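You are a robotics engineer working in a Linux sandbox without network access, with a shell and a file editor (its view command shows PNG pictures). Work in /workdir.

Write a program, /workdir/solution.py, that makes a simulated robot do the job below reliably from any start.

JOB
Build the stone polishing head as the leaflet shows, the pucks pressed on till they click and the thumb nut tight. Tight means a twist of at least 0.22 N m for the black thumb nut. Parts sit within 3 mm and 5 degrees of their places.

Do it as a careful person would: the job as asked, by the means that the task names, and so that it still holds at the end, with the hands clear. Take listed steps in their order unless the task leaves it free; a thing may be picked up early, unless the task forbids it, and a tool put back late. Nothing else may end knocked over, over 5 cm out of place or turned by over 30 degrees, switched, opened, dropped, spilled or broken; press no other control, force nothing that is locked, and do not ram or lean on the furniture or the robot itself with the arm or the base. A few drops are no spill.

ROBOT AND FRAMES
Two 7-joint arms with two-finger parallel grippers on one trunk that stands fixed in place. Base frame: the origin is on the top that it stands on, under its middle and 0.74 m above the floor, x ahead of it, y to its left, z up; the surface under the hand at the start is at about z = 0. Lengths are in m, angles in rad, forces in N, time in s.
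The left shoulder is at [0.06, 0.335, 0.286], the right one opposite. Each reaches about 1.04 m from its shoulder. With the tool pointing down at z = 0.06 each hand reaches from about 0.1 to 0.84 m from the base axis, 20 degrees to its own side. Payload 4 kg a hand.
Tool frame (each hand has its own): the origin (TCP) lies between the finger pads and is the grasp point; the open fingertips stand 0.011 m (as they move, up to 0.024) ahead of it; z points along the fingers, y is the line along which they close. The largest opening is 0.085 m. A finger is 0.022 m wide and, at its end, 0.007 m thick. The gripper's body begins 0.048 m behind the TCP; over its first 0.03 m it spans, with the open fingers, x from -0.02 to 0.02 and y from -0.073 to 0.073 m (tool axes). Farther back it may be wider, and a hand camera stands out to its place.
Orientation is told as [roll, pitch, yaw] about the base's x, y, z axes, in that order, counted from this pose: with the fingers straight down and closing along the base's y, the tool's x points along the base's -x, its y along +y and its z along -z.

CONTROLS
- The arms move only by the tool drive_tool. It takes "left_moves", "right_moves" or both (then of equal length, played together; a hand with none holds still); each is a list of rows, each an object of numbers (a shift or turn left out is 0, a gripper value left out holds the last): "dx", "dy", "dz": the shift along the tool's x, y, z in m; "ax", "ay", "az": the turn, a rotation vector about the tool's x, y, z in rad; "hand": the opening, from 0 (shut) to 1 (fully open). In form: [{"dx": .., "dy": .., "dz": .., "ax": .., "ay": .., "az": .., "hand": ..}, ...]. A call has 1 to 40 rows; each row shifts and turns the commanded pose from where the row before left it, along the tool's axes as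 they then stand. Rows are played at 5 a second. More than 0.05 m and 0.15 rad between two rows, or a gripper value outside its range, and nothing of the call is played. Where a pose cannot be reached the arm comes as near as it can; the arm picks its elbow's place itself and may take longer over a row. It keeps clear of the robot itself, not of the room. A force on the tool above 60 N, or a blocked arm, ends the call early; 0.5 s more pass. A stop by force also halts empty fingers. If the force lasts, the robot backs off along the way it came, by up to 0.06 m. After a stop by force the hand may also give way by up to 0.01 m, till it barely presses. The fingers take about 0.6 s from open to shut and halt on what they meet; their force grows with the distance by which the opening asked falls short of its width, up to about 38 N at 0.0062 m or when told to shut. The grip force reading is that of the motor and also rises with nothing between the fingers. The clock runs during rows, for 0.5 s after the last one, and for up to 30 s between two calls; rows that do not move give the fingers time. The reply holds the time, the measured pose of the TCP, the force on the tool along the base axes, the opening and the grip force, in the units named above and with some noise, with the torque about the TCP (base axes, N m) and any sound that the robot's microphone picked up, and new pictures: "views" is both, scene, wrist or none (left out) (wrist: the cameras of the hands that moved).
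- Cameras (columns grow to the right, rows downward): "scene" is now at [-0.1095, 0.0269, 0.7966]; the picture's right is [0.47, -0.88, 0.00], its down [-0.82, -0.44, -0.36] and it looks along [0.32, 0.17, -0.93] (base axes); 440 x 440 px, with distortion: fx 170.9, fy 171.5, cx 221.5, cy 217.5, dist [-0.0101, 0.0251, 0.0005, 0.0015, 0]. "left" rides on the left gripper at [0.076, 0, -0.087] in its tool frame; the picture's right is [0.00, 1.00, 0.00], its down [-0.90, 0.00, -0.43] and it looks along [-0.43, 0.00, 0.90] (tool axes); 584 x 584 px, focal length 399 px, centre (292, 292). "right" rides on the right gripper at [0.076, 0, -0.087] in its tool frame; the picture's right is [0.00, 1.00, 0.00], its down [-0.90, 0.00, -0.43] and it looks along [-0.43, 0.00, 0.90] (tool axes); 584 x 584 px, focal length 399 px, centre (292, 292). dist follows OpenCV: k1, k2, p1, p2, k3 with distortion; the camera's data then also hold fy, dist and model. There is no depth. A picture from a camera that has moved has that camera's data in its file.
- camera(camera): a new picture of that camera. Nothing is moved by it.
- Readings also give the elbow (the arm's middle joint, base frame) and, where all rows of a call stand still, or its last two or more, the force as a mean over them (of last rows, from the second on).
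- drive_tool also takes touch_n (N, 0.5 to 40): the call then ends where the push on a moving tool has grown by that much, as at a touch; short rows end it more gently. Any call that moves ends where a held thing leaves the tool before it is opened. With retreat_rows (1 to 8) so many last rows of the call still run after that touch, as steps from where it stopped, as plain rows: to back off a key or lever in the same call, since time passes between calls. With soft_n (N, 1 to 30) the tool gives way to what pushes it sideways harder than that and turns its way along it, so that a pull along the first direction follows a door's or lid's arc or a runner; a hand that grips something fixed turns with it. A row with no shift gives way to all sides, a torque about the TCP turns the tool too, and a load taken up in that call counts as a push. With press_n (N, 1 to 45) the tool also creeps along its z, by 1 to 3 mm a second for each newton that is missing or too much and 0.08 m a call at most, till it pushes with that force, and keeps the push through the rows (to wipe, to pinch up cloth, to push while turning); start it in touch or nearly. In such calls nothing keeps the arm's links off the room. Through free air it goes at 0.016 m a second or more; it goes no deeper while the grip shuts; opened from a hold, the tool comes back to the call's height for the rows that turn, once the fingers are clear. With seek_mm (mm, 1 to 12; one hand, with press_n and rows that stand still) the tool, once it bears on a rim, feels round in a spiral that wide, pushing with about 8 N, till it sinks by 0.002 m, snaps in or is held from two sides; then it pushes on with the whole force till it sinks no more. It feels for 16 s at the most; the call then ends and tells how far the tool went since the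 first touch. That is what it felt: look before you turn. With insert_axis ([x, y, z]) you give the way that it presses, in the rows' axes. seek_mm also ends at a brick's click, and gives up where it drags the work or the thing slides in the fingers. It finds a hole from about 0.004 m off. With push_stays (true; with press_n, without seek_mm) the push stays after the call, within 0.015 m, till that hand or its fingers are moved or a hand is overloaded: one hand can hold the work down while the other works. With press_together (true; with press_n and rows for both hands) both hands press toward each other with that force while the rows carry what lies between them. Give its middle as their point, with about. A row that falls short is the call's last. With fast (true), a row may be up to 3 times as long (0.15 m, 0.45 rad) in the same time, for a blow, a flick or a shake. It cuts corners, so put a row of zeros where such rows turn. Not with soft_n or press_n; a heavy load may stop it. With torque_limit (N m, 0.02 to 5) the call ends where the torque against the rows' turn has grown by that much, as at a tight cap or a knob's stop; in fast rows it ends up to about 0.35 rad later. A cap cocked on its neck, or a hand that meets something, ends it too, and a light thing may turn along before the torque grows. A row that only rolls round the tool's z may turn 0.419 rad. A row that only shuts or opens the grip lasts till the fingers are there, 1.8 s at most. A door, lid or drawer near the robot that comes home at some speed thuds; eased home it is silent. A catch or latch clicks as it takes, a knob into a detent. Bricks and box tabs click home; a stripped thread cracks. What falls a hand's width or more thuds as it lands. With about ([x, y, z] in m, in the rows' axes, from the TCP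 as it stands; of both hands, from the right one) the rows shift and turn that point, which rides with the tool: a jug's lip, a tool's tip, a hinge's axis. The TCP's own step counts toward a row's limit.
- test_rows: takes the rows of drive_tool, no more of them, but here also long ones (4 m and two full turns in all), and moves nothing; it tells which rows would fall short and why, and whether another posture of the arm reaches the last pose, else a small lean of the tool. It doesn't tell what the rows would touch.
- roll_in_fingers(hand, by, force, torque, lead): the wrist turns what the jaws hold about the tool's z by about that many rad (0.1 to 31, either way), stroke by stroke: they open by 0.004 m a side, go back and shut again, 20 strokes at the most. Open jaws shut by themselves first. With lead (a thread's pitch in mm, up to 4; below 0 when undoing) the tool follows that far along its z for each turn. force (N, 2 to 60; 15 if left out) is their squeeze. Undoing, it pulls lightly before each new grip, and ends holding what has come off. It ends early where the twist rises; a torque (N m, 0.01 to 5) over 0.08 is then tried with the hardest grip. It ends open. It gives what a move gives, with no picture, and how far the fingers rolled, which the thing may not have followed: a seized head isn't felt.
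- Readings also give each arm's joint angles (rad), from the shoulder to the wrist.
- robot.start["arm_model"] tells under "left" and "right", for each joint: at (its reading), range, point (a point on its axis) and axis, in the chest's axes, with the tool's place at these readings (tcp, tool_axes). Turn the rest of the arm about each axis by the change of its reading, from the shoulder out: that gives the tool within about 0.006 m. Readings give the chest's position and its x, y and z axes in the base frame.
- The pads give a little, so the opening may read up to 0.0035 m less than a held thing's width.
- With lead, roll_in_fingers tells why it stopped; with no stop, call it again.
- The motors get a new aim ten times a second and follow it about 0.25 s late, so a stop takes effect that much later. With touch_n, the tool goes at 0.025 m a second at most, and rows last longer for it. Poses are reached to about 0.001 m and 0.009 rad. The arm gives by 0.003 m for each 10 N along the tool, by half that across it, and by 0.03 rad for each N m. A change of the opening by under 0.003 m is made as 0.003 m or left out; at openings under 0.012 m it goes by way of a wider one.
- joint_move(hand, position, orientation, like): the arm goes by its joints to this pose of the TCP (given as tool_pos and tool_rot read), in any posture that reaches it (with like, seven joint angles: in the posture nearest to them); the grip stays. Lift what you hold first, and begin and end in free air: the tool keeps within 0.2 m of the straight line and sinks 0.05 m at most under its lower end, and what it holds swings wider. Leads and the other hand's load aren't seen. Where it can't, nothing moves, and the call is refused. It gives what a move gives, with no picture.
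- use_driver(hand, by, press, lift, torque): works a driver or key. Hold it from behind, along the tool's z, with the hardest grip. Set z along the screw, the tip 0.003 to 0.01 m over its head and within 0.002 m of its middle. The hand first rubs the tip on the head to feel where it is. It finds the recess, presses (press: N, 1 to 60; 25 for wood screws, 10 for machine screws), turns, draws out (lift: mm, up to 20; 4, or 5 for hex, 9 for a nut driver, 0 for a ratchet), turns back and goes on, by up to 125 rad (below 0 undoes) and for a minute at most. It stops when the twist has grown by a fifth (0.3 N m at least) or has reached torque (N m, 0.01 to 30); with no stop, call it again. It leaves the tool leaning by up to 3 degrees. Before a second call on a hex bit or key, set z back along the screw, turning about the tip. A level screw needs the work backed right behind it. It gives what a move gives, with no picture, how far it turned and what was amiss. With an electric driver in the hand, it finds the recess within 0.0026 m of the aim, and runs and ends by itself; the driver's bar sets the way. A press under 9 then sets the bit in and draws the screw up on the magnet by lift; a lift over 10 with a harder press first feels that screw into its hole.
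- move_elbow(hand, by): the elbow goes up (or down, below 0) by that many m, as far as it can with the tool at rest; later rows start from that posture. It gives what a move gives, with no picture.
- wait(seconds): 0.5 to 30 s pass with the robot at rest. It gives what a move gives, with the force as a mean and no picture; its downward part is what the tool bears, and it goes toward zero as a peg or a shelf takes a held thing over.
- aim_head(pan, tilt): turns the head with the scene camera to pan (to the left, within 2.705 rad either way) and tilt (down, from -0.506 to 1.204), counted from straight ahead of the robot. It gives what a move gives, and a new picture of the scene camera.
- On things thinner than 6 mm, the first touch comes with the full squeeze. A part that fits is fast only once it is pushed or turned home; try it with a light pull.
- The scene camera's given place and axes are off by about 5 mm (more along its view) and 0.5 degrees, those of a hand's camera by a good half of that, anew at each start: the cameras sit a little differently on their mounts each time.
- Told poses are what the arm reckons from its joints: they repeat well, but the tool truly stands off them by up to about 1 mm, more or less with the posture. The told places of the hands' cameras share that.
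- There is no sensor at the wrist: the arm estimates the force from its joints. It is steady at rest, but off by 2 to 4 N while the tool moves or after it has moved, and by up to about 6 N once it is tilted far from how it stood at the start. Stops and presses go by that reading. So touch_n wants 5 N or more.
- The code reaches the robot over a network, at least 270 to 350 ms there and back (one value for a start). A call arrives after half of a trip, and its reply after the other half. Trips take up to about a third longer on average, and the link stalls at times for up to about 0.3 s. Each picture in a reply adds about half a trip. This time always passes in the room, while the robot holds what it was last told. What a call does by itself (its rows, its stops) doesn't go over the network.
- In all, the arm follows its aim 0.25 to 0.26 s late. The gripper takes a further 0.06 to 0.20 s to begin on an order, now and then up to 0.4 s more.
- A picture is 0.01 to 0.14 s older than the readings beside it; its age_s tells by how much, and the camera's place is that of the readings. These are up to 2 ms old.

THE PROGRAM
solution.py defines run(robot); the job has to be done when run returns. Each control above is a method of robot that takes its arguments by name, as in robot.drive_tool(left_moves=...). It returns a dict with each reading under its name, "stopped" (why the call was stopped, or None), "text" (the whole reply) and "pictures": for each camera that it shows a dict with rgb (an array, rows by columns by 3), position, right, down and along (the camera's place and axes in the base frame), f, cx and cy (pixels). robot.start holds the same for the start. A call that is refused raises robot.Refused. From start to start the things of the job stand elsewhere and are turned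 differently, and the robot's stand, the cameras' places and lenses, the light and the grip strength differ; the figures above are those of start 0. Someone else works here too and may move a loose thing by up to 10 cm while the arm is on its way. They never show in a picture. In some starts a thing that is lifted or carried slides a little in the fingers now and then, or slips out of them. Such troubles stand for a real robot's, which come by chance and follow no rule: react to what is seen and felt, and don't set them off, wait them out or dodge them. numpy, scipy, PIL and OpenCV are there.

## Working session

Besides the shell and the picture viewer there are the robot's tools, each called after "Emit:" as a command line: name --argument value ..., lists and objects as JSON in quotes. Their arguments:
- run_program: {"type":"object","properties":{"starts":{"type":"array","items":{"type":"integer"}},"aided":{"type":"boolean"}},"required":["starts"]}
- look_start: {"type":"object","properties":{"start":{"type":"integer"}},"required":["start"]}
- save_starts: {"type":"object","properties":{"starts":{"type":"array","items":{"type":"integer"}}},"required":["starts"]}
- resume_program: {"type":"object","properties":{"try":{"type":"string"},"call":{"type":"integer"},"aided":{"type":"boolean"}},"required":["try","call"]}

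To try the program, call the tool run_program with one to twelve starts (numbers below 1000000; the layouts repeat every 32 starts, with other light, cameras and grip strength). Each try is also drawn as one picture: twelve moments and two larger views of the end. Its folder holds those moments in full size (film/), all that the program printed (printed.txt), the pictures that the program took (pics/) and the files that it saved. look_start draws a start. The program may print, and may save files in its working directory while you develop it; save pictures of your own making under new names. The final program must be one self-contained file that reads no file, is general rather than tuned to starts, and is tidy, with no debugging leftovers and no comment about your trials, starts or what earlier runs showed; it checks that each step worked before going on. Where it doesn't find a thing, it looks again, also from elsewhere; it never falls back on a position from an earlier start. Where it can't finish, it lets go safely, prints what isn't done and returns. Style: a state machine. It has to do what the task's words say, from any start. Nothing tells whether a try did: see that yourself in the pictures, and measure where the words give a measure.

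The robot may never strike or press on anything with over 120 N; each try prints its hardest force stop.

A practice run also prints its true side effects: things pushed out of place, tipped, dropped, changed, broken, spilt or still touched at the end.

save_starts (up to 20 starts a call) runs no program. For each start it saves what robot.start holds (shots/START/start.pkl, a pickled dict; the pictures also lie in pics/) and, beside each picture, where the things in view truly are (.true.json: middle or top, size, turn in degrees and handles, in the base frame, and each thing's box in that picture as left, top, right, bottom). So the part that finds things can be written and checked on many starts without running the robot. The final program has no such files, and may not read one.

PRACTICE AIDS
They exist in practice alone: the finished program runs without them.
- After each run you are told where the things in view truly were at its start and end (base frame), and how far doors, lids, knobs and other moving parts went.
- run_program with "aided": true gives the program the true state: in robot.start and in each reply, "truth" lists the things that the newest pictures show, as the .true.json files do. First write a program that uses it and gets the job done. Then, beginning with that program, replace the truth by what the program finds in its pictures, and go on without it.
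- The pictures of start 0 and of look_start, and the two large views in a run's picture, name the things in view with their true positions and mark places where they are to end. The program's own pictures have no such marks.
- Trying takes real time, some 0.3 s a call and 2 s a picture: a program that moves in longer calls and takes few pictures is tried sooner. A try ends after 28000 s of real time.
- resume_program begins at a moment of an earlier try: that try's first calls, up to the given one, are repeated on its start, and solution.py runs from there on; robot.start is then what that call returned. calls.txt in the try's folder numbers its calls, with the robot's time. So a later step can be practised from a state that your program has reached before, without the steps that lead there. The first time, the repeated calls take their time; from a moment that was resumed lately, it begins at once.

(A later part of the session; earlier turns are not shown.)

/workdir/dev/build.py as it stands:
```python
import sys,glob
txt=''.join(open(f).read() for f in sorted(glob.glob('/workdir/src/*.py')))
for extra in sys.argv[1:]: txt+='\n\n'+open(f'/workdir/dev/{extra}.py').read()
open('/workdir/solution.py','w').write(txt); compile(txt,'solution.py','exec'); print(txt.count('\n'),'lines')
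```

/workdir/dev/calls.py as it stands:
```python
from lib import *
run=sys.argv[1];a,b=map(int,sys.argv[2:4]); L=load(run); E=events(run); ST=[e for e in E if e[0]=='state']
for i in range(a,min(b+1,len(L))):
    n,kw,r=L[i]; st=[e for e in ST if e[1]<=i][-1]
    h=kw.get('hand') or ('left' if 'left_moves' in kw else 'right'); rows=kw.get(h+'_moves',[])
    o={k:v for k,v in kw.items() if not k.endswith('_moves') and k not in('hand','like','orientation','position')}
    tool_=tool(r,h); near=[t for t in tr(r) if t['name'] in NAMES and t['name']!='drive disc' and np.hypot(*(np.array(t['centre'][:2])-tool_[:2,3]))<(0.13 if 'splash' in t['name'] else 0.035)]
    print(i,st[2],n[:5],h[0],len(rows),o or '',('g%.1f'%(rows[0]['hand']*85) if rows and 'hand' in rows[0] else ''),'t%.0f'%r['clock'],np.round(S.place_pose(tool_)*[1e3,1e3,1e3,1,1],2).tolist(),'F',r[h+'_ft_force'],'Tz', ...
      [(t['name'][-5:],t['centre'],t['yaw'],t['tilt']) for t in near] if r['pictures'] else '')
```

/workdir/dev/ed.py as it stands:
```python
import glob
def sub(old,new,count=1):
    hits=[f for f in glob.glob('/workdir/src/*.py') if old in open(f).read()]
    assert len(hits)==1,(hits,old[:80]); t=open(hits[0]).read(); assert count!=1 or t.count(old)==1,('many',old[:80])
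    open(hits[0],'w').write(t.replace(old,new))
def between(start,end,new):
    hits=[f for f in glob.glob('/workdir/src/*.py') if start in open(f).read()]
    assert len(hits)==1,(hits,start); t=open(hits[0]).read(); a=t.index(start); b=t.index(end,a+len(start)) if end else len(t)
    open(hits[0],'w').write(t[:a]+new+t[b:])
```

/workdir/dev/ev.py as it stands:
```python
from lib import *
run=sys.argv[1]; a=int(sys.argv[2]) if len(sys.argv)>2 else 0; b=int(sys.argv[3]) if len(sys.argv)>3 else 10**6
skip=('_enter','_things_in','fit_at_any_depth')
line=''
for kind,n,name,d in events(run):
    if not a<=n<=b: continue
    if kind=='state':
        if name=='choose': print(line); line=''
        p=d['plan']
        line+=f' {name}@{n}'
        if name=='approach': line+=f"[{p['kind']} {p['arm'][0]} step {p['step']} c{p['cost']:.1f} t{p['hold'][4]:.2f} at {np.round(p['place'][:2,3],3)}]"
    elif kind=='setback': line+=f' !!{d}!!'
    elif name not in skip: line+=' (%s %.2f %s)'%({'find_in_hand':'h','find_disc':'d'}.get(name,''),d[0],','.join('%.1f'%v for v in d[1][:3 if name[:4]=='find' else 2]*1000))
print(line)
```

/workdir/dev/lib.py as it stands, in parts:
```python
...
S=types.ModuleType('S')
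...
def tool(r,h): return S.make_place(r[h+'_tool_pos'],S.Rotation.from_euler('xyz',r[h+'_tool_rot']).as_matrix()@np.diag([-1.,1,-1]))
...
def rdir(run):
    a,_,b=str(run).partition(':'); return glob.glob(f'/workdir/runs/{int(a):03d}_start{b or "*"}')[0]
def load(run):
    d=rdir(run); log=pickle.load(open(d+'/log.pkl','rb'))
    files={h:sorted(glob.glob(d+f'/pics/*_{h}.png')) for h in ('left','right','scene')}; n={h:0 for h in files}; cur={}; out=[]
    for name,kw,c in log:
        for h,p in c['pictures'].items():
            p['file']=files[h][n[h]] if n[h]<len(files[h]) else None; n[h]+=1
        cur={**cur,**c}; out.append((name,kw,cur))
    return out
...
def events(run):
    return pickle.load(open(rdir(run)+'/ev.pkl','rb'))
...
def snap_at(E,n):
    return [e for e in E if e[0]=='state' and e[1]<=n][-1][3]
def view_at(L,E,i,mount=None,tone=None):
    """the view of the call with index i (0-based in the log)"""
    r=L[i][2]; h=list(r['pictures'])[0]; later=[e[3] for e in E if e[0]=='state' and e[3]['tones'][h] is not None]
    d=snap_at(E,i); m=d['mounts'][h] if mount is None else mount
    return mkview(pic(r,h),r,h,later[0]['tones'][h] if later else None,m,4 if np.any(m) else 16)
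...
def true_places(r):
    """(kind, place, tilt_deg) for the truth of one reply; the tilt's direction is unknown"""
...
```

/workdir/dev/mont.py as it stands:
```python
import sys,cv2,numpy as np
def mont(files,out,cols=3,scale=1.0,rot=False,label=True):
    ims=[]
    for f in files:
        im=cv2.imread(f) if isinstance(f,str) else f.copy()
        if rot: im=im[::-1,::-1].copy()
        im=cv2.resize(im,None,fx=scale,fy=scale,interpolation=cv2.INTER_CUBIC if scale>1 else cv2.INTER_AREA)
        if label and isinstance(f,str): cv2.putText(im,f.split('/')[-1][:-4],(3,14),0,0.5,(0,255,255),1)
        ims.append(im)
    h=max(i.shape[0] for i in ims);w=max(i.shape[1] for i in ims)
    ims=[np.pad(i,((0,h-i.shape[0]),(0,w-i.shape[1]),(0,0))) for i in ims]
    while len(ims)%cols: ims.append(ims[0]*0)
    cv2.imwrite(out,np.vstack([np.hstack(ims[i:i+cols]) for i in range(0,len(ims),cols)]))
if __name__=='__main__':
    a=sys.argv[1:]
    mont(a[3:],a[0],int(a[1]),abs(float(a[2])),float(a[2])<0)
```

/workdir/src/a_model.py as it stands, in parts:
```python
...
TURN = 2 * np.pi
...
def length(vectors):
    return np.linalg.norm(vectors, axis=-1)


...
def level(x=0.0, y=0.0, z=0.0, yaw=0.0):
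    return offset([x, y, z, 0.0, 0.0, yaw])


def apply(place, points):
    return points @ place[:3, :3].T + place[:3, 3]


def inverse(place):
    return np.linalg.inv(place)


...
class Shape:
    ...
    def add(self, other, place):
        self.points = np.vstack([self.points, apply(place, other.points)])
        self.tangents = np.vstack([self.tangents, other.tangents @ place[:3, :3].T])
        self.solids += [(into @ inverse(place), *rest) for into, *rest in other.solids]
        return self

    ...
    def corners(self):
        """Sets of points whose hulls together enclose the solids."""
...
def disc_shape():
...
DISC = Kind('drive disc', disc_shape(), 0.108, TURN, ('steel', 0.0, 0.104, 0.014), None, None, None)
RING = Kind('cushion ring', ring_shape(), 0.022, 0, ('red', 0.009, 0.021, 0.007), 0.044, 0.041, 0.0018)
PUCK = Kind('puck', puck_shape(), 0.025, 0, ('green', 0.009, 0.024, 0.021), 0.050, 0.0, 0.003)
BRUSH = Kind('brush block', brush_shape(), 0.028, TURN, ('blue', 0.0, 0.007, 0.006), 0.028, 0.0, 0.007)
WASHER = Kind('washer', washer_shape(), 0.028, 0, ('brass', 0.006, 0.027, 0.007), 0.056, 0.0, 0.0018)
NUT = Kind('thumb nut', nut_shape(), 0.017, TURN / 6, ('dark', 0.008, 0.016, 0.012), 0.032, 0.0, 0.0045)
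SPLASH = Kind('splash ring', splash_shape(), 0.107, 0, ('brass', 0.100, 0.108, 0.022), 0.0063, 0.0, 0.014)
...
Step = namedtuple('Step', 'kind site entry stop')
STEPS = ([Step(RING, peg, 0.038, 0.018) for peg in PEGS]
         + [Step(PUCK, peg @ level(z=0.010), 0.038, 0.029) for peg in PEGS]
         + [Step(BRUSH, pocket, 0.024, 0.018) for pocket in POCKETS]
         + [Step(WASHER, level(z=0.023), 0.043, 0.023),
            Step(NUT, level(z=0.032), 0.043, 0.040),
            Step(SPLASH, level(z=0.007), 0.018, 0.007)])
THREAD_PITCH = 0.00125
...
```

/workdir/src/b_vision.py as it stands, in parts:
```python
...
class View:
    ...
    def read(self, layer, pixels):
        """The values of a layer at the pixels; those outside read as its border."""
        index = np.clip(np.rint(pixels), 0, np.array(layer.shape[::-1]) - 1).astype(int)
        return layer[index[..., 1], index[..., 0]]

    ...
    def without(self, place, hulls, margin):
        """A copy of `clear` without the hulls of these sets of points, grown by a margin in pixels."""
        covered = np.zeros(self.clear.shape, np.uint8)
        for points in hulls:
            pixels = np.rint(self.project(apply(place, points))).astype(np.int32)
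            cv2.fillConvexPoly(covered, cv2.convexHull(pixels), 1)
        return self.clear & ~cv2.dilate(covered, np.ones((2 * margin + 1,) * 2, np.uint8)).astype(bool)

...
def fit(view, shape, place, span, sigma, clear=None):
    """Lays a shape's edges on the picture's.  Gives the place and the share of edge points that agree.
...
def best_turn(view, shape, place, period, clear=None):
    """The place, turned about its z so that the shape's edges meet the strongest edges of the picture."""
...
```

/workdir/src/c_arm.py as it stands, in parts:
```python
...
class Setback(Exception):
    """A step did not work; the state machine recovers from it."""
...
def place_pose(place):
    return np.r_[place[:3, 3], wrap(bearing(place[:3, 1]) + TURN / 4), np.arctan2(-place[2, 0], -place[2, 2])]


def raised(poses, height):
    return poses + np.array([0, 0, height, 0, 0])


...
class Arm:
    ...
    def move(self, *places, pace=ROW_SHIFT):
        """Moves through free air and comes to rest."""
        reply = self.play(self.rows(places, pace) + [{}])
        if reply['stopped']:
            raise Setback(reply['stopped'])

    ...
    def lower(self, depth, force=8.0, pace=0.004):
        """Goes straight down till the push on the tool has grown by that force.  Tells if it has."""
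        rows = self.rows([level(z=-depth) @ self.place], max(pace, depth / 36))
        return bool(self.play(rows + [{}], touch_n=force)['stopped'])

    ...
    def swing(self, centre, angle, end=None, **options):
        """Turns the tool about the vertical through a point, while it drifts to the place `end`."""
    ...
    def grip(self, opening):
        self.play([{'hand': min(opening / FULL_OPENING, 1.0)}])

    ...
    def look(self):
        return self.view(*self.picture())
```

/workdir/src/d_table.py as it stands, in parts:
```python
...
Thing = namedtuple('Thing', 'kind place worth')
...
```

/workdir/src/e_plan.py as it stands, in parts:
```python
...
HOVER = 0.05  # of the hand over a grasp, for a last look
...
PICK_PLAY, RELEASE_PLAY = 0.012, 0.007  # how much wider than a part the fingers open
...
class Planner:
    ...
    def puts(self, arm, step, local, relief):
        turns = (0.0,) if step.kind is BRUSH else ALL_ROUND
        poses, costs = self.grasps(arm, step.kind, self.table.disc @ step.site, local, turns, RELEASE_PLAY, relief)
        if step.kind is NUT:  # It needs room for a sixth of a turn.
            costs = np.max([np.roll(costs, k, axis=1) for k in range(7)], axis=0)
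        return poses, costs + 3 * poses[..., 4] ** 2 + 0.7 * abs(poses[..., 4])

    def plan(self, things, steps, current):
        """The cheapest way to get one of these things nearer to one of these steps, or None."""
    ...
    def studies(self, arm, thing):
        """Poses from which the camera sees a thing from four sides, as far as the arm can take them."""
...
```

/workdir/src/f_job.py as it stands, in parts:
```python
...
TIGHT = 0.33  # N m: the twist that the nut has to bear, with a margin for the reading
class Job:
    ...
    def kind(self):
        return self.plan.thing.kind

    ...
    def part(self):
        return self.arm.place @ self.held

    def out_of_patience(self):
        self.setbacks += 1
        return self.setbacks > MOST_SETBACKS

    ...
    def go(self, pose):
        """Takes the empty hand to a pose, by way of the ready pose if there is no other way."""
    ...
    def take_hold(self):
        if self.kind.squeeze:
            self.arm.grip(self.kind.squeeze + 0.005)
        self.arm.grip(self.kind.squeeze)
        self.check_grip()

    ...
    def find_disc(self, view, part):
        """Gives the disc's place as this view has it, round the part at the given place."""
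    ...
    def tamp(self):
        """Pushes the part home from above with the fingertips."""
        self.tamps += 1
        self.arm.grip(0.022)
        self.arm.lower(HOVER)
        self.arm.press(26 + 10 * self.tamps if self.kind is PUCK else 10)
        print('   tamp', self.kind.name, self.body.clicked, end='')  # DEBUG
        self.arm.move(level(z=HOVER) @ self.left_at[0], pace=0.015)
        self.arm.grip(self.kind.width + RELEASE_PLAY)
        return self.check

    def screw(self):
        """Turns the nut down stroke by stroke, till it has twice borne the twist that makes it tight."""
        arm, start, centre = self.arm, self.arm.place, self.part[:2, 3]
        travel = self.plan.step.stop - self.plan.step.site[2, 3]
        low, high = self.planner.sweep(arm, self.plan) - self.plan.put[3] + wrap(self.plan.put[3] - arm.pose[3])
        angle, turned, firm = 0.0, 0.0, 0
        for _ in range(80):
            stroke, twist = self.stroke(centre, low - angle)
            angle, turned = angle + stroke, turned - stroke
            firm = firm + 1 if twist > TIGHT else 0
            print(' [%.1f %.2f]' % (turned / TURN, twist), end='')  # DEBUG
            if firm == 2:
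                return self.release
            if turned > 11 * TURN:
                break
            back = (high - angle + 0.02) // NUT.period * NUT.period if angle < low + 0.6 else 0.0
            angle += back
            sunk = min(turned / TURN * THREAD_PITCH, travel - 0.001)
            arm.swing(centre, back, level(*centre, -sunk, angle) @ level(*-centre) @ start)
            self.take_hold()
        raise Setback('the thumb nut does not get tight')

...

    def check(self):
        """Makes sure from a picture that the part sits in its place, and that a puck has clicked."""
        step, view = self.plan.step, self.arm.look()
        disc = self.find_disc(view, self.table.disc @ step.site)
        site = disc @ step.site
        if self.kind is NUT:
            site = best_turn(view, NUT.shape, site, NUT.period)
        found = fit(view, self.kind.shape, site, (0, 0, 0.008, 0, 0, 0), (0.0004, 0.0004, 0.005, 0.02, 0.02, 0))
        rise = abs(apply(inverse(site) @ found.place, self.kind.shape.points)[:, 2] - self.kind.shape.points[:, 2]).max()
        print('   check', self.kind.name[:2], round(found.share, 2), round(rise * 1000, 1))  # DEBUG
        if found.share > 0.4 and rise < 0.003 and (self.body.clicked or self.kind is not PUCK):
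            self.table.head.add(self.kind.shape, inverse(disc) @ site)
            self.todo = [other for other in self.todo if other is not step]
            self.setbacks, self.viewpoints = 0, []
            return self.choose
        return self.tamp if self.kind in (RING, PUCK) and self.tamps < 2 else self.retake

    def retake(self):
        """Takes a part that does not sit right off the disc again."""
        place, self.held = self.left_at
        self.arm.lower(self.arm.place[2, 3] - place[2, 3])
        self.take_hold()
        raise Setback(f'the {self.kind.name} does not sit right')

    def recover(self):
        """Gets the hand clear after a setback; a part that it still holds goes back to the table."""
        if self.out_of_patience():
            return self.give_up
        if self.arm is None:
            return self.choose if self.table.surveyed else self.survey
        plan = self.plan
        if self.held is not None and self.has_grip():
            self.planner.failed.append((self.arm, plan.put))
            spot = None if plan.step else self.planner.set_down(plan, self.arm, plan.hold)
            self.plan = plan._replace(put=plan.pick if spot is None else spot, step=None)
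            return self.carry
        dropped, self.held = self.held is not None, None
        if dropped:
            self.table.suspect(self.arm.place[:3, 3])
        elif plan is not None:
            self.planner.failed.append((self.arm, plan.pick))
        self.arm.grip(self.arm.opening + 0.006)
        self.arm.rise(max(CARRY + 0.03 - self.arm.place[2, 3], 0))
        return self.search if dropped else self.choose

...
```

```bash
cd /workdir/dev; python3 - <<'E'
from ed import *
sub("        return poses, costs + 3 * poses[..., 4] ** 2 + 0.7 * abs(poses[..., 4])\n","        return poses, costs + 6 * poses[..., 4] ** 2 + (2.5 if step.kind is NUT else 0.7) * abs(poses[..., 4])\n")
E
cat > t_check.py <<'E'
from lib import *
for run in sys.argv[1:]:
    L=load(run); E=events(run); ST=[e for e in E if e[0]=='state']; out=[]
    for k,e in enumerate(ST):
        if e[2]!='check': continue
        i=e[1]; d=e[3]; v=view_at(L,E,i); step=S.STEPS[d['plan']['step']]; kind=step.kind
        head=S.disc_shape()
        for j,st in enumerate(S.STEPS):
            if j not in d['todo']: head.add(st.kind.shape,st.site)
        clear=v.without(d['disc']@step.site,kind.shape.corners(),4)
        disc=S.fit(v,head,d['disc'],(0.003,0.003,0.0015,0,0,0),(0.003,0.003,0.001,0.002,0.002,0.02),clear).place
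        res=[]
        for dz in (0,-0.005):
            site=disc@step.site@S.level(z=dz)
            if kind is S.NUT: site=S.best_turn(v,kind.shape,site,kind.period)
            f=S.fit(v,kind.shape,site,(0,0,0.008,0,0,0),(0.0004,0.0004,0.005,0.02,0.02,0))
            r=S.apply(S.inverse(site)@f.place,kind.shape.points)[:,2]-kind.shape.points[:,2]
            res.append('%.2f %.1f..%.1f'%(f.share,r.min()*1e3,r.max()*1e3))
        t=min([(S.length(p[:2,3]-site[:2,3]),p[2,3]-step.site[2,3],tilt) for kk,p,tilt in true_places(L[i][2]) if kk is kind])
        out.append('%s@%d %s | %s (true %.1f %d)'%(kind.name[:2],i,*res,t[1]*1e3,t[2]))
    print(run); print('\n'.join(out))
E
python3 t_check.py 14:27 14:2 14:0 14:11
```

```text
14:27
cu@51 0.70 -1.2..-0.8 | 0.72 3.8..4.0 (true -0.0 0)
cu@70 0.73 -1.1..-0.6 | 0.73 3.8..4.3 (true 0.0 0)
cu@89 0.65 -0.7..-0.6 | 0.64 4.2..4.3 (true -0.0 0)
pu@114 0.62 -1.2..-0.7 | 0.62 3.7..4.2 (true -0.0 0)
pu@150 0.66 -0.8..-0.5 | 0.66 4.2..4.4 (true 0.0 0)
pu@196 0.70 -1.3..-0.8 | 0.71 3.7..4.1 (true -0.0 0)
br@267 0.68 0.2..0.5 | 0.68 5.0..5.4 (true -0.0 0)
br@313 0.69 -0.2..0.7 | 0.65 4.7..5.4 (true -0.0 0)
br@337 0.45 1.9..2.0 | 0.45 6.6..6.8 (true 3.0 5)
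wa@357 0.81 0.1..0.8 | 0.81 5.0..5.7 (true 1.0 0)
th@528 0.71 0.8..0.9 | 0.42 5.4..5.5 (true 1.0 0)
sp@552 0.56 -4.1..-0.7 | 0.55 0.0..2.8 (true 0.0 0)
14:2
cu@52 0.76 0.8..0.9 | 0.76 5.7..5.8 (true -0.0 0)
cu@72 0.79 -1.2..-0.5 | 0.79 3.7..4.4 (true -0.0 0)
cu@93 0.79 -0.6..-0.1 | 0.79 4.3..4.9 (true 0.0 0)
pu@126 0.65 -0.9..-0.6 | 0.65 4.0..4.3 (true -0.0 0)
pu@151 0.65 -0.9..-0.4 | 0.66 4.0..4.5 (true 0.0 0)
pu@175 0.66 -1.3..-1.0 | 0.66 3.6..4.0 (true -0.0 0)
br@197 0.68 -0.3..-0.2 | 0.68 4.1..4.3 (true -0.0 0)
br@216 0.65 -1.4..-0.9 | 0.65 3.3..4.0 (true -0.0 0)
br@238 0.63 -0.1..0.1 | 0.63 4.0..4.3 (true -0.0 0)
wa@264 0.66 0.5..1.2 | 0.69 5.3..5.9 (true 1.0 0)
th@386 0.68 1.0..1.1 | 0.34 5.6..5.6 (true 1.0 0)
14:0
cu@63 0.73 0.2..0.4 | 0.73 5.1..5.3 (true 0.0 0)
cu@100 0.73 -0.9..-0.6 | 0.73 4.0..4.3 (true -0.0 0)
14:11
cu@50 0.76 -0.1..0.1 | 0.76 4.9..5.0 (true -0.0 0)
cu@77 0.72 0.1..0.6 | 0.72 5.1..5.5 (true 0.0 0)
```

```bash
cd /workdir/dev; python3 - <<'E'
t=open('t_check.py').read()
t=t.replace("for dz in (0,-0.005):","for tl in (0,0.12):").replace("@S.level(z=dz)","").replace("(0,0,0.008,0,0,0),(0.0004,0.0004,0.005,0.02,0.02,0)","(0,0,0.008,tl,tl,0),(0.0006,0.0006,0.005,0.01+tl,0.01+tl,0.01*(kind is S.BRUSH))")
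open('t_check.py','w').write(t)
E
python3 t_check.py 14:27 14:2 14:0 14:11
```

```text
14:27
cu@51 0.71 -0.8..-0.7 | 0.70 -1.4..-0.3 (true -0.0 0)
cu@70 0.72 -0.6..-0.5 | 0.74 -1.3..-0.2 (true 0.0 0)
cu@89 0.65 -0.5..-0.5 | 0.66 -0.6..-0.5 (true -0.0 0)
pu@114 0.64 -1.3..-1.1 | 0.64 -1.8..-0.7 (true -0.0 0)
pu@150 0.66 -0.8..-0.7 | 0.65 -0.9..-0.6 (true 0.0 0)
pu@196 0.71 -1.3..-1.2 | 0.71 -1.6..-1.0 (true -0.0 0)
br@267 0.72 0.5..0.6 | 0.64 -9.0..2.5 (true -0.0 0)
br@313 0.60 -0.2..0.1 | 0.49 -10.4..-2.8 (true -0.0 0)
br@337 0.45 2.0..2.0 | 0.53 -3.3..2.2 (true 3.0 5)
wa@357 0.81 0.0..0.3 | 0.81 -0.0..0.8 (true 1.0 0)
th@528 0.70 1.0..1.0 | 0.68 1.0..1.4 (true 1.0 0)
sp@552 0.76 -2.1..-0.5 | 0.80 -1.4..4.2 (true 0.0 0)
14:2
cu@52 0.76 0.7..0.8 | 0.75 0.4..0.8 (true -0.0 0)
cu@72 0.76 -0.5..-0.3 | 0.78 -1.6..0.0 (true -0.0 0)
cu@93 0.81 -0.2..-0.0 | 0.79 -0.9..0.2 (true 0.0 0)
pu@126 0.65 -0.9..-0.8 | 0.66 -1.1..-0.7 (true -0.0 0)
pu@151 0.66 -0.9..-0.7 | 0.67 -1.1..-0.5 (true 0.0 0)
pu@175 0.66 -1.3..-1.2 | 0.68 -1.6..-1.0 (true -0.0 0)
br@197 0.69 -0.4..-0.4 | 0.71 -1.0..1.0 (true -0.0 0)
br@216 0.63 -1.0..-0.8 | 0.54 -2.4..-0.4 (true -0.0 0)
br@238 0.66 -0.1..-0.1 | 0.59 -0.1..0.9 (true -0.0 0)
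wa@264 0.69 0.1..0.2 | 0.67 -0.1..1.4 (true 1.0 0)
th@386 0.69 1.3..1.3 | 0.71 0.7..1.4 (true 1.0 0)
14:0
cu@63 0.73 0.0..0.1 | 0.75 -0.3..0.6 (true 0.0 0)
cu@100 0.73 -0.6..-0.5 | 0.71 -1.1..-0.3 (true -0.0 0)
14:11
cu@50 0.77 -0.0..0.0 | 0.76 -0.4..0.2 (true -0.0 0)
cu@77 0.62 0.4..0.5 | 0.64 -0.1..0.7 (true 0.0 0)
```

```bash
cd /workdir/dev; python3 - <<'E'
from ed import *
sub("Step(WASHER, level(z=0.023), 0.043, 0.023)","Step(WASHER, level(z=0.0235), 0.043, 0.0235)")
sub("Step(NUT, level(z=0.032), 0.043, 0.040)","Step(NUT, level(z=0.033), 0.043, 0.040)")
between("    def check(self):","    def recover(self):",'''    def check(self):
        """Makes sure from a picture that the part sits in its place, and that a puck has clicked."""
        step, kind = self.plan.step, self.kind
        self.arm.grip(kind.width + 0.035)
        if kind is SPLASH:
            for pose in self.planner.studies(self.arm, Thing(DISC, self.table.disc, 0))[-1:]:
                self.go(pose)
        view = self.arm.look()
        disc = self.find_disc(view, self.table.disc @ step.site)
        site = disc @ step.site
        if kind is NUT:
            site = best_turn(view, NUT.shape, site, NUT.period)
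        found = fit(view, kind.shape, site, (0, 0, 0.008, 0, 0, 0),
                    (0.0006, 0.0006, 0.005, 0.01, 0.01, 0.01 * bool(kind.period)))
        rise = (apply(inverse(site) @ found.place, kind.shape.points) - kind.shape.points)[:, 2].max()
        print('   check', self.kind.name[:2], round(found.share, 2), round(rise * 1000, 1))  # DEBUG
        if found.share > 0.45 and rise < (0.0018 if kind is BRUSH else 0.0027) and (self.body.clicked or kind is not PUCK):
            self.table.head.add(kind.shape, inverse(disc) @ site)
            self.todo = [other for other in self.todo if other is not step]
            self.setbacks, self.viewpoints = 0, []
            return self.choose
        return self.tamp if kind in (RING, PUCK) and self.tamps < 2 else self.retake

    def retake(self):
        """Takes hold again of a part that does not sit right: the nut to turn it on, others to take them off."""
        if self.out_of_patience():
            return self.give_up
        place, held = self.left_at
        self.go(raised(place_pose(place), HOVER))
        self.arm.grip(self.kind.width + RELEASE_PLAY)
        self.arm.lower(self.arm.place[2, 3] - place[2, 3])
        self.held = held
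        self.take_hold()
        if self.kind is NUT:
            return self.screw
        raise Setback(f'the {self.kind.name} does not sit right')

''')
sub('''        self.arm.move(level(z=HOVER) @ self.left_at[0], pace=0.015)
        self.arm.grip(self.kind.width + RELEASE_PLAY)
''','''        self.arm.move(level(z=HOVER) @ self.left_at[0], pace=0.015)
''')
between("        for _ in range(80):","        raise Setback('the thumb nut does not get tight')",'''        for _ in range(80):
            stroke, twist = self.stroke(centre, low - angle)
            angle, turned = angle + stroke, turned - stroke
            firm = firm + 1 if twist > TIGHT else 0
            print(' [%.1f %.2f]' % (turned / TURN, twist), end='')  # DEBUG
            if firm == 2:
                return self.release
            back = (high - angle + 0.02) // NUT.period * NUT.period if angle < low + 0.6 else 0.0
            angle += back
            sunk = min(turned / TURN * THREAD_PITCH, travel)
            arm.swing(centre, back, level(*centre, -sunk, angle) @ level(*-centre) @ start)
            self.take_hold()
            if turned > 11 * TURN:
                break
''')
sub("        travel = self.plan.step.stop - self.plan.step.site[2, 3]\n","        travel = max(self.part[2, 3] - self.plan.step.site[2, 3] - 0.001, 0)\n")
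E
python3 build.py harness
```

```text
1745 lines
```

Emit:
run_program --starts '[11,21,28,6]' --aided true

```text
start 11: the program ran to its end; ended at 274 s after 117 calls; force stops 0; side effects: none; picture: runs/016_start11/film.png
truly, at the start (base frame, m): drive disc middle [0.244, 0.584, 0.022], turned -93.0 degrees; red cushion ring middle [-0.055, 0.382, 0.005], turned 86.0 degrees; red cushion ring middle [0.281, 0.425, 0.005], turned -88.0 degrees; red cushion ring middle [0.119, 0.213, 0.005], turned 23.0 degrees; blue brush block middle [0.359, 0.34, 0.017], turned -84.0 degrees; blue brush block middle [0.296, 0.138, 0.017], turned -79.0 degrees; blue brush block middle [0.328, 0.238, 0.017], turned -153.0 degrees; brass clamp washer middle [0.002, 0.467, 0.005], turned 61.0 degrees; yellow splash ring middle [0.189, 0.885, 0.014], turned 39.0 degrees; green polishing puck middle [0.23, 0.275, 0.011], turned 13.0 degrees; green polishing puck middle [0.211, 0.135, 0.011], turned -178.0 degrees; black thumb nut middle [0.257, 0.057, 0.008], turned -87.0 degrees; polishing head leaflet middle [0.576, 0.525, 0.133], turned -93.0 degrees; blue lens middle [0.314, -0.075, 0.013], turned -90.0 degrees; white reflector middle [0.242, -0.075, 0.015], turned -90.0 degrees; parts rest middle [0.242, -0.075, 0.005], turned -90.0 degrees
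truly, at the end (base frame, m): drive disc middle [0.244, 0.584, 0.022], turned -93.0 degrees; red cushion ring middle [-0.055, 0.382, 0.005], turned 86.0 degrees; red cushion ring middle [0.206, 0.525, 0.023], turned -79.0 degrees; red cushion ring middle [0.12, 0.212, 0.005], turned 24.0 degrees; blue brush block middle [0.296, 0.138, 0.017], turned -79.0 degrees; blue brush block middle [0.328, 0.238, 0.017], turned -153.0 degrees; brass clamp washer middle [0.002, 0.467, 0.005], turned 61.0 degrees; yellow splash ring middle [0.189, 0.885, 0.014], turned 39.0 degrees; green polishing puck middle [0.23, 0.275, 0.011], turned 13.0 degrees; green polishing puck middle [0.211, 0.135, 0.011], turned -178.0 degrees; green polishing puck middle [0.176, 0.408, 0.011], turned 1.0 degrees; black thumb nut middle [0.257, 0.057, 0.008], turned -87.0 degrees; green lamp board middle [0.17, -0.075, 0.012], turned -90.0 degrees; white reflector middle [0.242, -0.075, 0.015], turned -90.0 degrees; parts rest middle [0.242, -0.075, 0.005], turned -90.0 degrees; blue lens middle [0.314, -0.075, 0.013], turned -90.0 degrees
   gap -2.3   check cu 0.77 -0.5
carry: the right arm fell short
carry: the right arm fell short
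carry: the right arm fell short
carry: the right arm fell short
carry: the right arm fell short
carry: the right arm fell short
carry: the right arm fell short
carry: the right arm fell short
carry: the right arm fell short
carry: the right arm fell short
carry: the right arm fell short
carry: the right arm fell short
carry: the right arm fell short
carry: the right arm fell short
carry: the right arm fell short
carry: the right arm fell short
carry: the right arm fell short
Not done: cushion ring, cushion ring, puck, puck, puck, brush block, brush block, brush block, washer, thumb nut, splash ring
calls 118 pics 26 cpu 42

start 21: the program ran to its end; ended at 688 s after 283 calls; force stops 0; side effects: none; picture: runs/016_start21/film.png
truly, at the start (base frame, m): drive disc middle [0.249, 0.459, 0.022], turned -88.0 degrees; red cushion ring middle [0.413, 0.073, 0.005], turned 74.0 degrees; red cushion ring middle [0.152, 0.121, 0.005], turned -27.0 degrees; blue brush block middle [0.287, 0.277, 0.017], turned -165.0 degrees; blue brush block middle [0.054, 0.172, 0.017], turned 61.0 degrees; blue brush block middle [0.395, 0.209, 0.017], turned -143.0 degrees; brass clamp washer middle [-0.028, 0.164, 0.005], turned 97.0 degrees; yellow splash ring middle [0.175, 0.751, 0.014], turned -164.0 degrees; green polishing puck middle [0.414, 0.331, 0.011], turned 73.0 degrees; green polishing puck middle [0.253, 0.046, 0.011], turned 172.0 degrees; green polishing puck middle [-0.037, 0.325, 0.011], turned -116.0 degrees; black thumb nut middle [0.192, 0.237, 0.008], turned -173.0 degrees; polishing head leaflet middle [0.587, 0.538, 0.133], turned -96.0 degrees; blue lens middle [0.314, -0.175, 0.013], turned -90.0 degrees; white reflector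 middle [0.242, -0.175, 0.015], turned -90.0 degrees; parts rest middle [0.242, -0.175, 0.005], turned -90.0 degrees
truly, at the end (base frame, m): drive disc middle [0.249, 0.459, 0.022], turned -88.0 degrees; red cushion ring middle [0.216, 0.397, 0.023], turned 141.0 degrees; blue brush block middle [0.287, 0.277, 0.017], turned -165.0 degrees; blue brush block middle [0.054, 0.172, 0.017], turned 61.0 degrees; blue brush block middle [0.395, 0.209, 0.017], turned -143.0 degrees; brass clamp washer middle [-0.028, 0.164, 0.005], turned 97.0 degrees; yellow splash ring middle [0.175, 0.751, 0.014], turned -164.0 degrees; green polishing puck middle [0.319, 0.462, 0.039], turned 95.0 degrees; green polishing puck middle [0.211, 0.518, 0.039], turned -76.0 degrees; green polishing puck middle [-0.037, 0.325, 0.011], turned -116.0 degrees; black thumb nut middle [0.192, 0.237, 0.008], turned -173.0 degrees
   gap -0.7   check cu 0.75 -0.5
   gap -1.2   check cu 0.72 -1.0
approach: the cushion ring is not where it was
   gap -1.2   check cu 0.68 -0.4
   gap -0.5   check pu 0.63 -1.1
   gap 6.4 seek 0.0   check pu 0.68 -0.9
approach: the puck is not where it was
approach: the puck is not where it was
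approach: the puck is not where it was
approach: the puck is not where it was
approach: the puck is not where it was
approach: the puck is not where it was
approach: the puck is not where it was
approach: the puck is not where it was
approach: the puck is not where it was
Not done: puck, brush block, brush block, brush block, washer, thumb nut, splash ring
calls 284 pics 60 cpu 112

start 28: the program ran to its end; ended at 358 s after 166 calls; force stops 0; side effects: none; picture: runs/016_start28/film.png
truly, at the start (base frame, m): drive disc middle [0.31, 0.614, 0.022], turned -95.0 degrees; red cushion ring middle [0.468, 0.261, 0.005], turned -144.0 degrees; blue brush block middle [0.057, 0.595, 0.017], turned 37.0 degrees; blue brush block middle [0.488, 0.343, 0.017], turned -169.0 degrees; blue brush block middle [0.462, 0.423, 0.017], turned 148.0 degrees; brass clamp washer middle [0.023, 0.431, 0.005], turned 41.0 degrees; yellow splash ring middle [0.26, 0.903, 0.014], turned 43.0 degrees; green polishing puck middle [0.313, 0.44, 0.011], turned 38.0 degrees; green polishing puck middle [0.333, 0.238, 0.011], turned 67.0 degrees; green polishing puck middle [0.135, 0.262, 0.011], turned 98.0 degrees; black thumb nut middle [0.345, 0.314, 0.008], turned -160.0 degrees; blue lens middle [0.364, -0.025, 0.013], turned -90.0 degrees; white reflector middle [0.292, -0.025, 0.015], turned -90.0 degrees; parts rest middle [0.292, -0.025, 0.005], turned -90.0 degrees; green lamp board middle [0.22, -0.025, 0.012], turned -90.0 degrees; polishing head leaflet middle [0.61, 0.716, 0.133], turned -103.0 degrees
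truly, at the end (base frame, m): drive disc middle [0.31, 0.614, 0.022], turned -95.0 degrees; red cushion ring middle [0.429, 0.201, 0.005], turned -76.0 degrees; red cushion ring middle [0.291, 0.547, 0.034], turned -89.0 degrees; blue brush block middle [0.057, 0.595, 0.017], turned 37.0 degrees; blue brush block middle [0.488, 0.343, 0.017], turned -169.0 degrees; blue brush block middle [0.462, 0.423, 0.017], turned 148.0 degrees; brass clamp washer middle [0.023, 0.431, 0.005], turned 41.0 degrees; yellow splash ring middle [0.26, 0.903, 0.014], turned 43.0 degrees; green polishing puck middle [0.313, 0.44, 0.011], turned 38.0 degrees; green polishing puck middle [0.333, 0.238, 0.011], turned 67.0 degrees; green polishing puck middle [0.135, 0.262, 0.011], turned 98.0 degrees; black thumb nut middle [0.345, 0.314, 0.008], turned -160.0 degrees
carry: the cushion ring is not between the fingers
align: stopped in row 3 (left hand): the held thing left the tool; the commanded pose is now the measured one
set_down: the cushion ring met something over the table
set_down: the cushion ring met something over the table
set_down: the cushion ring met something over the table
set_down: the cushion ring met something over the table
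set_down: the cushion ring met something over the table
set_down: the cushion ring met something over the table
set_down: the cushion ring met something over the table
set_down: the cushion ring met something over the table
set_down: the cushion ring met something over the table
set_down: the cushion ring met something over the table
set_down: the cushion ring met something over the table
set_down: the cushion ring met something over the table
set_down: the cushion ring met something over the table
set_down: the cushion ring met something over the table
Not done: cushion ring, cushion ring, cushion ring, puck, puck, puck, brush block, brush block, brush block, washer, thumb nut, splash ring
calls 167 pics 38 cpu 31

start 6: the program ran to its end; ended at 661 s after 323 calls; force stops 0; side effects: none; picture: runs/016_start6/film.png
truly, at the start (base frame, m): drive disc middle [0.233, 0.386, 0.022], turned -90.0 degrees; red cushion ring middle [0.482, 0.157, 0.005], turned -107.0 degrees; red cushion ring middle [0.105, 0.009, 0.005], turned -55.0 degrees; red cushion ring middle [0.204, 0.106, 0.005], turned -73.0 degrees; blue brush block middle [0.108, 0.202, 0.017], turned 65.0 degrees; blue brush block middle [0.377, 0.137, 0.017], turned -125.0 degrees; blue brush block middle [0.408, 0.329, 0.017], turned 93.0 degrees; brass clamp washer middle [0.169, -0.122, 0.005], turned 52.0 degrees; yellow splash ring middle [0.304, 0.652, 0.014], turned 0.0 degrees; green polishing puck middle [0.209, 0.201, 0.011], turned -66.0 degrees; green polishing puck middle [0.288, 0.01, 0.011], turned -30.0 degrees; green polishing puck middle [0.472, -0.034, 0.011], turned 18.0 degrees; black thumb nut middle [0.351, -0.13, 0.008], turned -20.0 degrees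; polishing head leaflet middle [0.551, 0.423, 0.133], turned -94.0 degrees; blue lens middle [0.314, -0.275, 0.013], turned -90.0 degrees
truly, at the end (base frame, m): drive disc middle [0.233, 0.386, 0.022], turned -90.0 degrees; red cushion ring middle [0.303, 0.385, 0.023], turned -35.0 degrees; red cushion ring middle [0.197, 0.446, 0.023], turned 15.0 degrees; red cushion ring middle [0.198, 0.325, 0.023], turned -83.0 degrees; blue brush block middle [0.107, 0.203, 0.017], turned 65.0 degrees; blue brush block middle [0.26, 0.433, 0.035], turned 61.0 degrees; blue brush block middle [0.26, 0.338, 0.035], turned -59.0 degrees; brass clamp washer middle [0.169, -0.122, 0.005], turned 52.0 degrees; yellow splash ring middle [0.304, 0.652, 0.014], turned 0.0 degrees; green polishing puck middle [0.197, 0.446, 0.039], turned 15.0 degrees; green polishing puck middle [0.198, 0.325, 0.039], turned -49.0 degrees; green polishing puck middle [0.303, 0.386, 0.039], turned 67.0 degrees; black thumb nut middle [0.351, -0.13, 0.008], turned -20.0 degrees
   gap -0.5   check cu 0.7 -0.1
   gap -2.1   check cu 0.78 -0.6
   gap -0.9   check cu 0.77 -0.3
   gap 0.3   tamp puck True   check pu 0.65 -1.2
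   gap 5.7 seek -0.2   tamp puck True   check pu 0.68 -1.0
   gap 0.4   check pu 0.62 -0.8
   gap -1.9   check br 0.7 -0.2
   gap -0.2   check br 0.65 0.7
grasp: the fingers met something on the way to the brush block
approach: the brush block is not where it was
carry: the right arm fell short
carry: the right arm fell short
carry: the right arm fell short
carry: the right arm fell short
carry: the right arm fell short
carry: the right arm fell short
carry: the right arm fell short
carry: the right arm fell short
carry: the right arm fell short
carry: the right arm fell short
carry: the right arm fell short
carry: the right arm fell short
carry: the right arm fell short
carry: the right arm fell short
Not done: brush block, washer, thumb nut, splash ring
calls 324 pics 63 cpu 56
```

```bash
cd /workdir/dev; python3 ev.py 16:11 50 72 | cut -c1-500; python3 calls.py 16:11 56 66 | cut -c1-220; python3 - <<'E'
from lib import *
for run in ('16:11','16:6'):
    d=rdir(run); t=open(d+'/calls.txt').read().split('\n'); L=load(run)
    k=[i for i,(n,kw,r) in enumerate(L) if 'out of reach' in r.get('text','') and n=='drive_tool']
    for i in k[:2]:
        r=L[i][2]; print(run,i,len(L[i][1]['right_moves']),[l for l in r['text'].split('\n') if 'reach' in l or 'stop' in l],np.round(S.place_pose(tool(L[i-1][2],'right')),3),np.round(S.place_pose(tool(r,'right')),3),r['right_joint angles'],r['right_elbow'])
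    E_=events(run); p=snap_at(E_,k[0])['plan']; print(p['pick'],p['put'])
E
```

```text
 insert@50 release@51 check@53 (d 0.68 -0.3,0.1,0.3) ( 0.77 -0.2,0.5)
 choose@55 calibrate@59
56 choose drive l 8   t163 [363.8, 202.2, 402.1, -0.4, -0.01] F [1.4, -0.4, -0.9] Tz -0.13 w79.6   
57 choose joint l 0   t167 [602.9, 275.7, 599.3, -0.1, -1.1] F [-0.5, -0.9, 0.7] Tz -0.17 w79.6   
58 choose joint r 0   t171 [363.5, -201.6, 400.5, 0.4, -0.0] F [-0.3, 1.3, 0.8] Tz -0.08 w85.1   
59 calibrate drive r 12   t175 [323.6, 24.1, 238.9, 1.74, 0.0] F [-0.9, 0.8, 1.2] Tz -0.2 w85.1   
60 calibrate drive r 11   t178 [146.9, 207.6, 93.5, 2.96, -0.0] F [-0.9, 1.4, 0.3] Tz -0.11 w85.1   
61 calibrate move_ r 0 {'by': 0.2}  t180 [147.2, 207.5, 93.9, 2.96, -0.0] F [-0.9, 0.2, 0.5] Tz -0.17 w85.1  ['right hand out of reach, approached as far as the arm can: row 1'] 
62 calibrate drive r 3   t182 [147.1, 206.5, 46.2, 2.96, -0.0] F [0.3, 0.2, 1.6] Tz 0.05 w85.1   
63 calibrate move_ r 0 {'by': 0.2}  t183 [147.1, 206.5, 46.5, 2.96, -0.0] F [0.1, 0.3, 1.5] Tz 0.05 w85.1  ['right hand out of reach, approached as far as the arm can: row 1'] 
64 calibrate drive r 1 {'views': 'wrist'}  t184 [147.1, 206.5, 46.4, 2.96, -0.0] F [0.2, 0.2, 1.5] Tz 0.05 w85.1   [(' ring', [0.119, 0.213, 0.005], 23.0, 0)]
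65 calibrate drive r 3   t186 [147.4, 206.6, 92.6, 2.96, 0.0] F [-0.7, 1.7, -0.4] Tz -0.14 w85.1   
66 calibrate move_ r 0 {'by': 0.2}  t187 [147.3, 206.6, 92.2, 2.96, 0.0] F [-0.8, 1.7, -0.4] Tz -0.14 w85.1  ['right hand out of reach, approached as far as the arm can: row 1'] 
16:11 97 3 ['right hand out of reach, approached as far as the arm can: row 2 (row 2: the arm would meet the other arm; short by 0.012 m and 0.0 rad)'] [ 0.12   0.214  0.044  1.22  -0.002] [ 0.12   0.214  0.08   1.22  -0.002] [0.892, 1.485, -1.738, 1.419, 1.511, 1.744, -1.103] [0.3329, -0.0119, 0.3281]
16:11 98 3 ['right hand out of reach, approached as far as the arm can: row 1 (row 1: the arm would meet the other arm; short by 0.01 m and 0.0 rad)'] [ 0.12   0.214  0.08   1.22  -0.002] [ 0.12   0.214  0.08   1.22  -0.002] [0.894, 1.485, -1.737, 1.419, 1.511, 1.744, -1.103] [0.3329, -0.0119, 0.3281]
[ 0.1198  0.2136  0.024   1.2217 -0.    ] [0.375  0.175  0.024  1.0472 0.    ]
16:6 306 3 ['right hand out of reach, approached as far as the arm can: row 2 (row 2: the arm would meet the other arm; short by 0.015 m and 0.0 rad)'] [ 0.113  0.216  0.052  1.14  -0.103] [ 0.114  0.216  0.085  1.14  -0.103] [1.445, 0.735, -0.073, 1.552, 0.124, 0.764, -0.445] [0.1011, -0.0509, 0.598]
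16:6 307 3 ['right hand out of reach, approached as far as the arm can: row 1 (row 1: the arm would meet the other arm; short by 0.01 m and 0.0 rad)'] [ 0.114  0.216  0.085  1.14  -0.103] [ 0.114  0.216  0.085  1.14  -0.103] [1.445, 0.735, -0.073, 1.553, 0.124, 0.763, -0.445] [0.1011, -0.0509, 0.598]
[ 0.1139  0.2152  0.032   1.1376 -0.1   ] [ 0.3249  0.1246  0.032   1.2217 -0.1   ]
```

```bash
cd /workdir/dev; python3 ev.py 16:21 160 215 | cut -c1-400; python3 ev.py 16:28 30 90 | cut -c1-900; python3 calls.py 16:28 38 80 | cut -c1-200 | sed 's/ drive / /'
```

```text
 check@160 (d 0.77 0.0,-0.1,0.3) ( 0.68 -0.1,0.7)
 choose@162 search@162
 choose@164 search@164
 choose@167 search@167
 choose@170 calibrate@173
 choose@181 approach@181[puck r step 4 c4.0 t-0.20 at [ 0.234 -0.604]] ( 0.22 2.4,-1.8) !!the puck is not where it was!! recover@188
 choose@190 approach@190[puck r step 4 c4.4 t-0.20 at [ 0.184 -0.604]] ( 0.24 0.5,-2.4) !!the puck is not where it was!! recover@194
 choose@196 approach@196[puck r step 4 c4.8 t0.20 at [ 0.169 -0.142]] ( 0.06 -0.7,-0.8) !!the puck is not where it was!! recover@201
 choose@203 approach@206[puck l step 4 c5.4 t0.29 at [ 0.171 -0.248]] ( 0.17 -1.9,1.0) !!the puck is not where it was!! recover@211
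 choose@213 search@213
 choose@215 search@215

 choose@32 approach@32[cushion ring l step 1 c0.0 t0.00 at [0.466 0.258]] ( 0.89 1.4,-1.0) grasp@36 (h 0.59 0.3,0.6,0.0) carry@42 !!the cushion ring is not between the fingers!! recover@46 search@49
 choose@52 approach@52[cushion ring l step 1 c0.7 t0.10 at [0.15  0.524]] ( 0.91 0.5,1.4) grasp@57 (h 0.75 -0.1,0.6,0.0) carry@63 align@66 (h 0.77 0.0,0.1,-0.4) (d 0.70 0.5,0.2,-0.0) (h 0.59 -0.0,0.0,4.1) (d 0.74 -0.2,-0.1,0.1) (h 0.30 -0.0,0.0,6.8) (h 0.81 -2.0,-0.3,7.8) (d 0.71 0.0,-0.2,0.1) (h 0.23 -0.0,-0.0,5.9) (h 0.66 -0.7,0.1,4.3) (d 0.76 0.2,0.3,-0.4) !!stopped in row 3 (left hand): the held thing left the tool; the commanded pose is now the measured one!! recover@74 carry@74 set_down@77 (h 0.10 0.0,-0.0,-7.1) (h 0.20 -5.7,-0.1,7.6) !!the cushion ring met something over the table!! recover@80 carry@80 set_down@84 (h 0.25 -0.0,-0.0,4.5) (h 0.33 -3.6,-0.2,7.6) !!the cushion ring met something over the table!! recover@87 carry@87 set_down@90
38 grasp l 2   t113 [469.4, 261.7, 24.5, -0.17, 0.0] F [-1.2, -0.8, -0.6] Tz 0.08 w56.3   
39 grasp l 1  g46.0 t114 [469.1, 261.5, 24.3, -0.17, 0.01] F [-1.3, -1.1, -0.8] Tz 0.09 w46.4   
40 grasp l 1  g41.0 t115 [469.1, 261.5, 24.3, -0.17, 0.01] F [-1.1, -1.0, -0.6] Tz 0.08 w42.5   
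41 grasp l 1 {'views': 'wrist'}  t116 [469.1, 261.5, 24.3, -0.17, 0.01] F [-1.2, -1.1, -0.7] Tz 0.08 w42.5   [(' ring', [0.468, 0.262, 0.005], -144.0, 0)]
42 carry l 3   t118 [468.6, 261.8, 44.1, -0.17, 0.0] F [-1.4, -1.0, -1.2] Tz -0.13 w42.5   
43 carry l 3   t119 [469.0, 261.1, 92.7, -0.17, 0.01] F [-2.0, -1.4, -0.8] Tz -0.1 w42.5   
44 carry l 13   t123 [271.3, 557.1, 91.1, 0.96, 0.0] F [-0.5, -1.9, 0.2] Tz 0.11 w40.9   
45 carry l 3   t124 [271.4, 556.7, 91.3, 0.96, 0.0] F [-0.2, -1.9, 0.2] Tz 0.1 w40.9   
46 recover l 3   t126 [271.4, 556.7, 91.3, 0.96, 0.0] F [-0.3, -2.0, 0.1] Tz 0.09 w40.9   
47 recover l 1  g46.9 t127 [271.3, 556.7, 91.3, 0.96, 0.0] F [-0.2, -2.0, 0.1] Tz 0.09 w46.8   
48 recover l 2   t128 [271.7, 557.4, 98.7, 0.96, 0.0] F [-0.5, -1.7, -1.4] Tz -0.1 w46.8   
49 search l 12   t136 [284.3, 520.6, 209.4, -0.38, -0.0] F [-0.8, -1.3, -0.8] Tz -0.02 w46.8   
50 search l 11   t139 [290.5, 487.3, 310.7, -1.6, -0.0] F [0.0, -0.7, -0.7] Tz 0.01 w46.8   
51 search l 1 {'views': 'wrist'}  t140 [290.5, 487.4, 310.6, -1.6, -0.0] F [0.0, -0.7, -0.6] Tz 0.01 w46.8   []
52 approach l 1  g56.0 t143 [290.5, 487.4, 310.6, -1.6, -0.0] F [0.0, -0.8, -0.5] Tz 0.01 w56.9   
53 approach l 13   t146 [215.6, 519.2, 196.6, -0.13, 0.05] F [-1.1, -2.0, -0.2] Tz 0.1 w56.9   
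54 approach l 12   t149 [149.5, 524.4, 94.3, 1.22, 0.1] F [0.7, -2.0, 0.3] Tz -0.02 w56.9   
55 approach l 2   t151 [149.6, 524.9, 74.4, 1.22, 0.1] F [-0.1, -1.4, 1.0] Tz 0.13 w56.9   
56 approach l 1 {'views': 'wrist'}  t152 [149.7, 525.0, 74.6, 1.22, 0.1] F [-0.2, -1.4, 1.1] Tz 0.13 w56.9   [(' ring', [0.149, 0.524, 0.005], -18.0, 0)]
57 grasp l 2   t154 [149.1, 524.4, 65.3, 1.22, 0.1] F [-0.3, -2.0, -0.6] Tz 0.06 w56.9   
58 grasp l 11 {'touch_n': 8.0}  t157 [149.9, 525.1, 27.6, 1.22, 0.1] F [-0.3, -1.4, 0.1] Tz 0.01 w56.9   
59 grasp l 2   t158 [148.7, 524.9, 25.7, 1.22, 0.1] F [0.3, -1.4, -0.1] Tz -0.04 w56.9   
60 grasp l 1  g46.0 t159 [148.7, 524.9, 25.7, 1.22, 0.1] F [0.3, -1.2, -0.2] Tz -0.04 w45.5   
61 grasp l 1  g41.0 t160 [148.7, 524.8, 26.0, 1.22, 0.1] F [0.5, -2.0, 1.0] Tz 0.03 w43.2   
62 grasp l 1 {'views': 'wrist'}  t162 [148.7, 524.9, 26.0, 1.22, 0.1] F [0.5, -2.1, 1.2] Tz 0.03 w43.2   [(' ring', [0.149, 0.525, 0.005], -18.0, 0)]
63 carry l 3   t163 [149.1, 524.7, 45.2, 1.22, 0.1] F [-1.2, -1.5, -0.7] Tz -0.06 w42.8   
64 carry l 3   t165 [148.4, 525.1, 93.0, 1.22, 0.1] F [-1.7, -0.7, -1.9] Tz 0.0 w42.8   
65 carry l 5   t167 [271.7, 555.7, 93.9, 0.79, 0.1] F [0.1, -2.1, -0.5] Tz -0.12 w42.8   
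66 align l 1 {'views': 'wrist'}  t168 [271.2, 555.6, 93.8, 0.79, 0.1] F [0.1, -2.1, -0.4] Tz -0.12 w42.8   [(' ring', [0.271, 0.555, 0.073], -43.0, 1), (' ring', [0.29, 0.548, 0.034], -88.0, 33)
67 align l 4   t170 [271.1, 557.2, 70.7, 0.79, 0.1] F [0.4, -4.1, 8.2] Tz 0.01 w43.6   
68 align l 1 {'views': 'wrist'}  t171 [271.1, 557.5, 70.4, 0.79, 0.1] F [0.5, -3.4, 7.5] Tz 0.01 w43.6   [(' ring', [0.271, 0.557, 0.053], -43.0, 5), (' ring', [0.291, 0.548, 0.035], -86.0, 28)]
69 align l 2   t172 [270.6, 556.2, 62.6, 0.79, 0.1] F [1.3, -2.0, 4.7] Tz 0.08 w42.8   
70 align l 1 {'views': 'wrist'}  t173 [270.7, 556.1, 62.4, 0.79, 0.1] F [1.5, -2.7, 5.7] Tz 0.07 w43.2   [(' ring', [0.27, 0.556, 0.053], -41.0, 5), (' ring', [0.292, 0.547, 0.035], -88.0, 28)]
71 align l 2   t175 [271.9, 556.7, 59.2, 0.79, 0.19] F [0.8, -5.6, 15.0] Tz -0.04 w43.6   
72 align l 1 {'views': 'wrist'}  t176 [271.8, 556.8, 59.2, 0.78, 0.19] F [0.3, -5.3, 14.6] Tz -0.03 w43.2   [(' ring', [0.27, 0.555, 0.053], -41.0, 8), (' ring', [0.292, 0.547, 0.033], -91.0, 32
73 align l 3   t178 [272.4, 556.2, 57.0, 0.79, 0.35] F [-0.2, -2.8, 2.3] Tz -0.11 w42.8 stopped in row 3 (left hand): the held thing left the tool; the commanded pose is now the measured one  
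74 carry l 3   t179 [272.1, 556.0, 75.9, 0.79, 0.35] F [-1.0, -0.6, -2.0] Tz -0.07 w42.8   
75 carry l 2   t181 [272.5, 556.6, 93.1, 0.79, 0.35] F [0.2, -0.9, -1.7] Tz -0.07 w42.8   
76 carry l 5   t182 [149.2, 524.3, 92.5, 1.22, 0.1] F [0.9, -1.2, 0.0] Tz -0.03 w42.8   
77 set_down l 1 {'views': 'wrist'}  t183 [149.5, 524.5, 92.4, 1.22, 0.1] F [1.0, -1.3, -0.1] Tz -0.03 w42.8   [(' ring', [0.148, 0.52, 0.087], -17.0, 41)]
78 set_down l 4   t185 [150.3, 526.9, 58.0, 1.22, 0.33] F [-0.1, -1.3, -0.1] Tz 0.05 w42.8   
79 set_down l 14 {'touch_n': 8.0}  t188 [150.3, 527.6, 24.6, 1.22, 0.34] F [-0.7, -0.9, 0.1] Tz 0.03 w42.8 stopped in row 11 (left hand): the force on the tool changed by as much as was asked; t
80 carry l 3   t190 [150.2, 527.4, 44.1, 1.22, 0.34] F [-1.3, -0.6, -1.4] Tz -0.04 w42.8   
```

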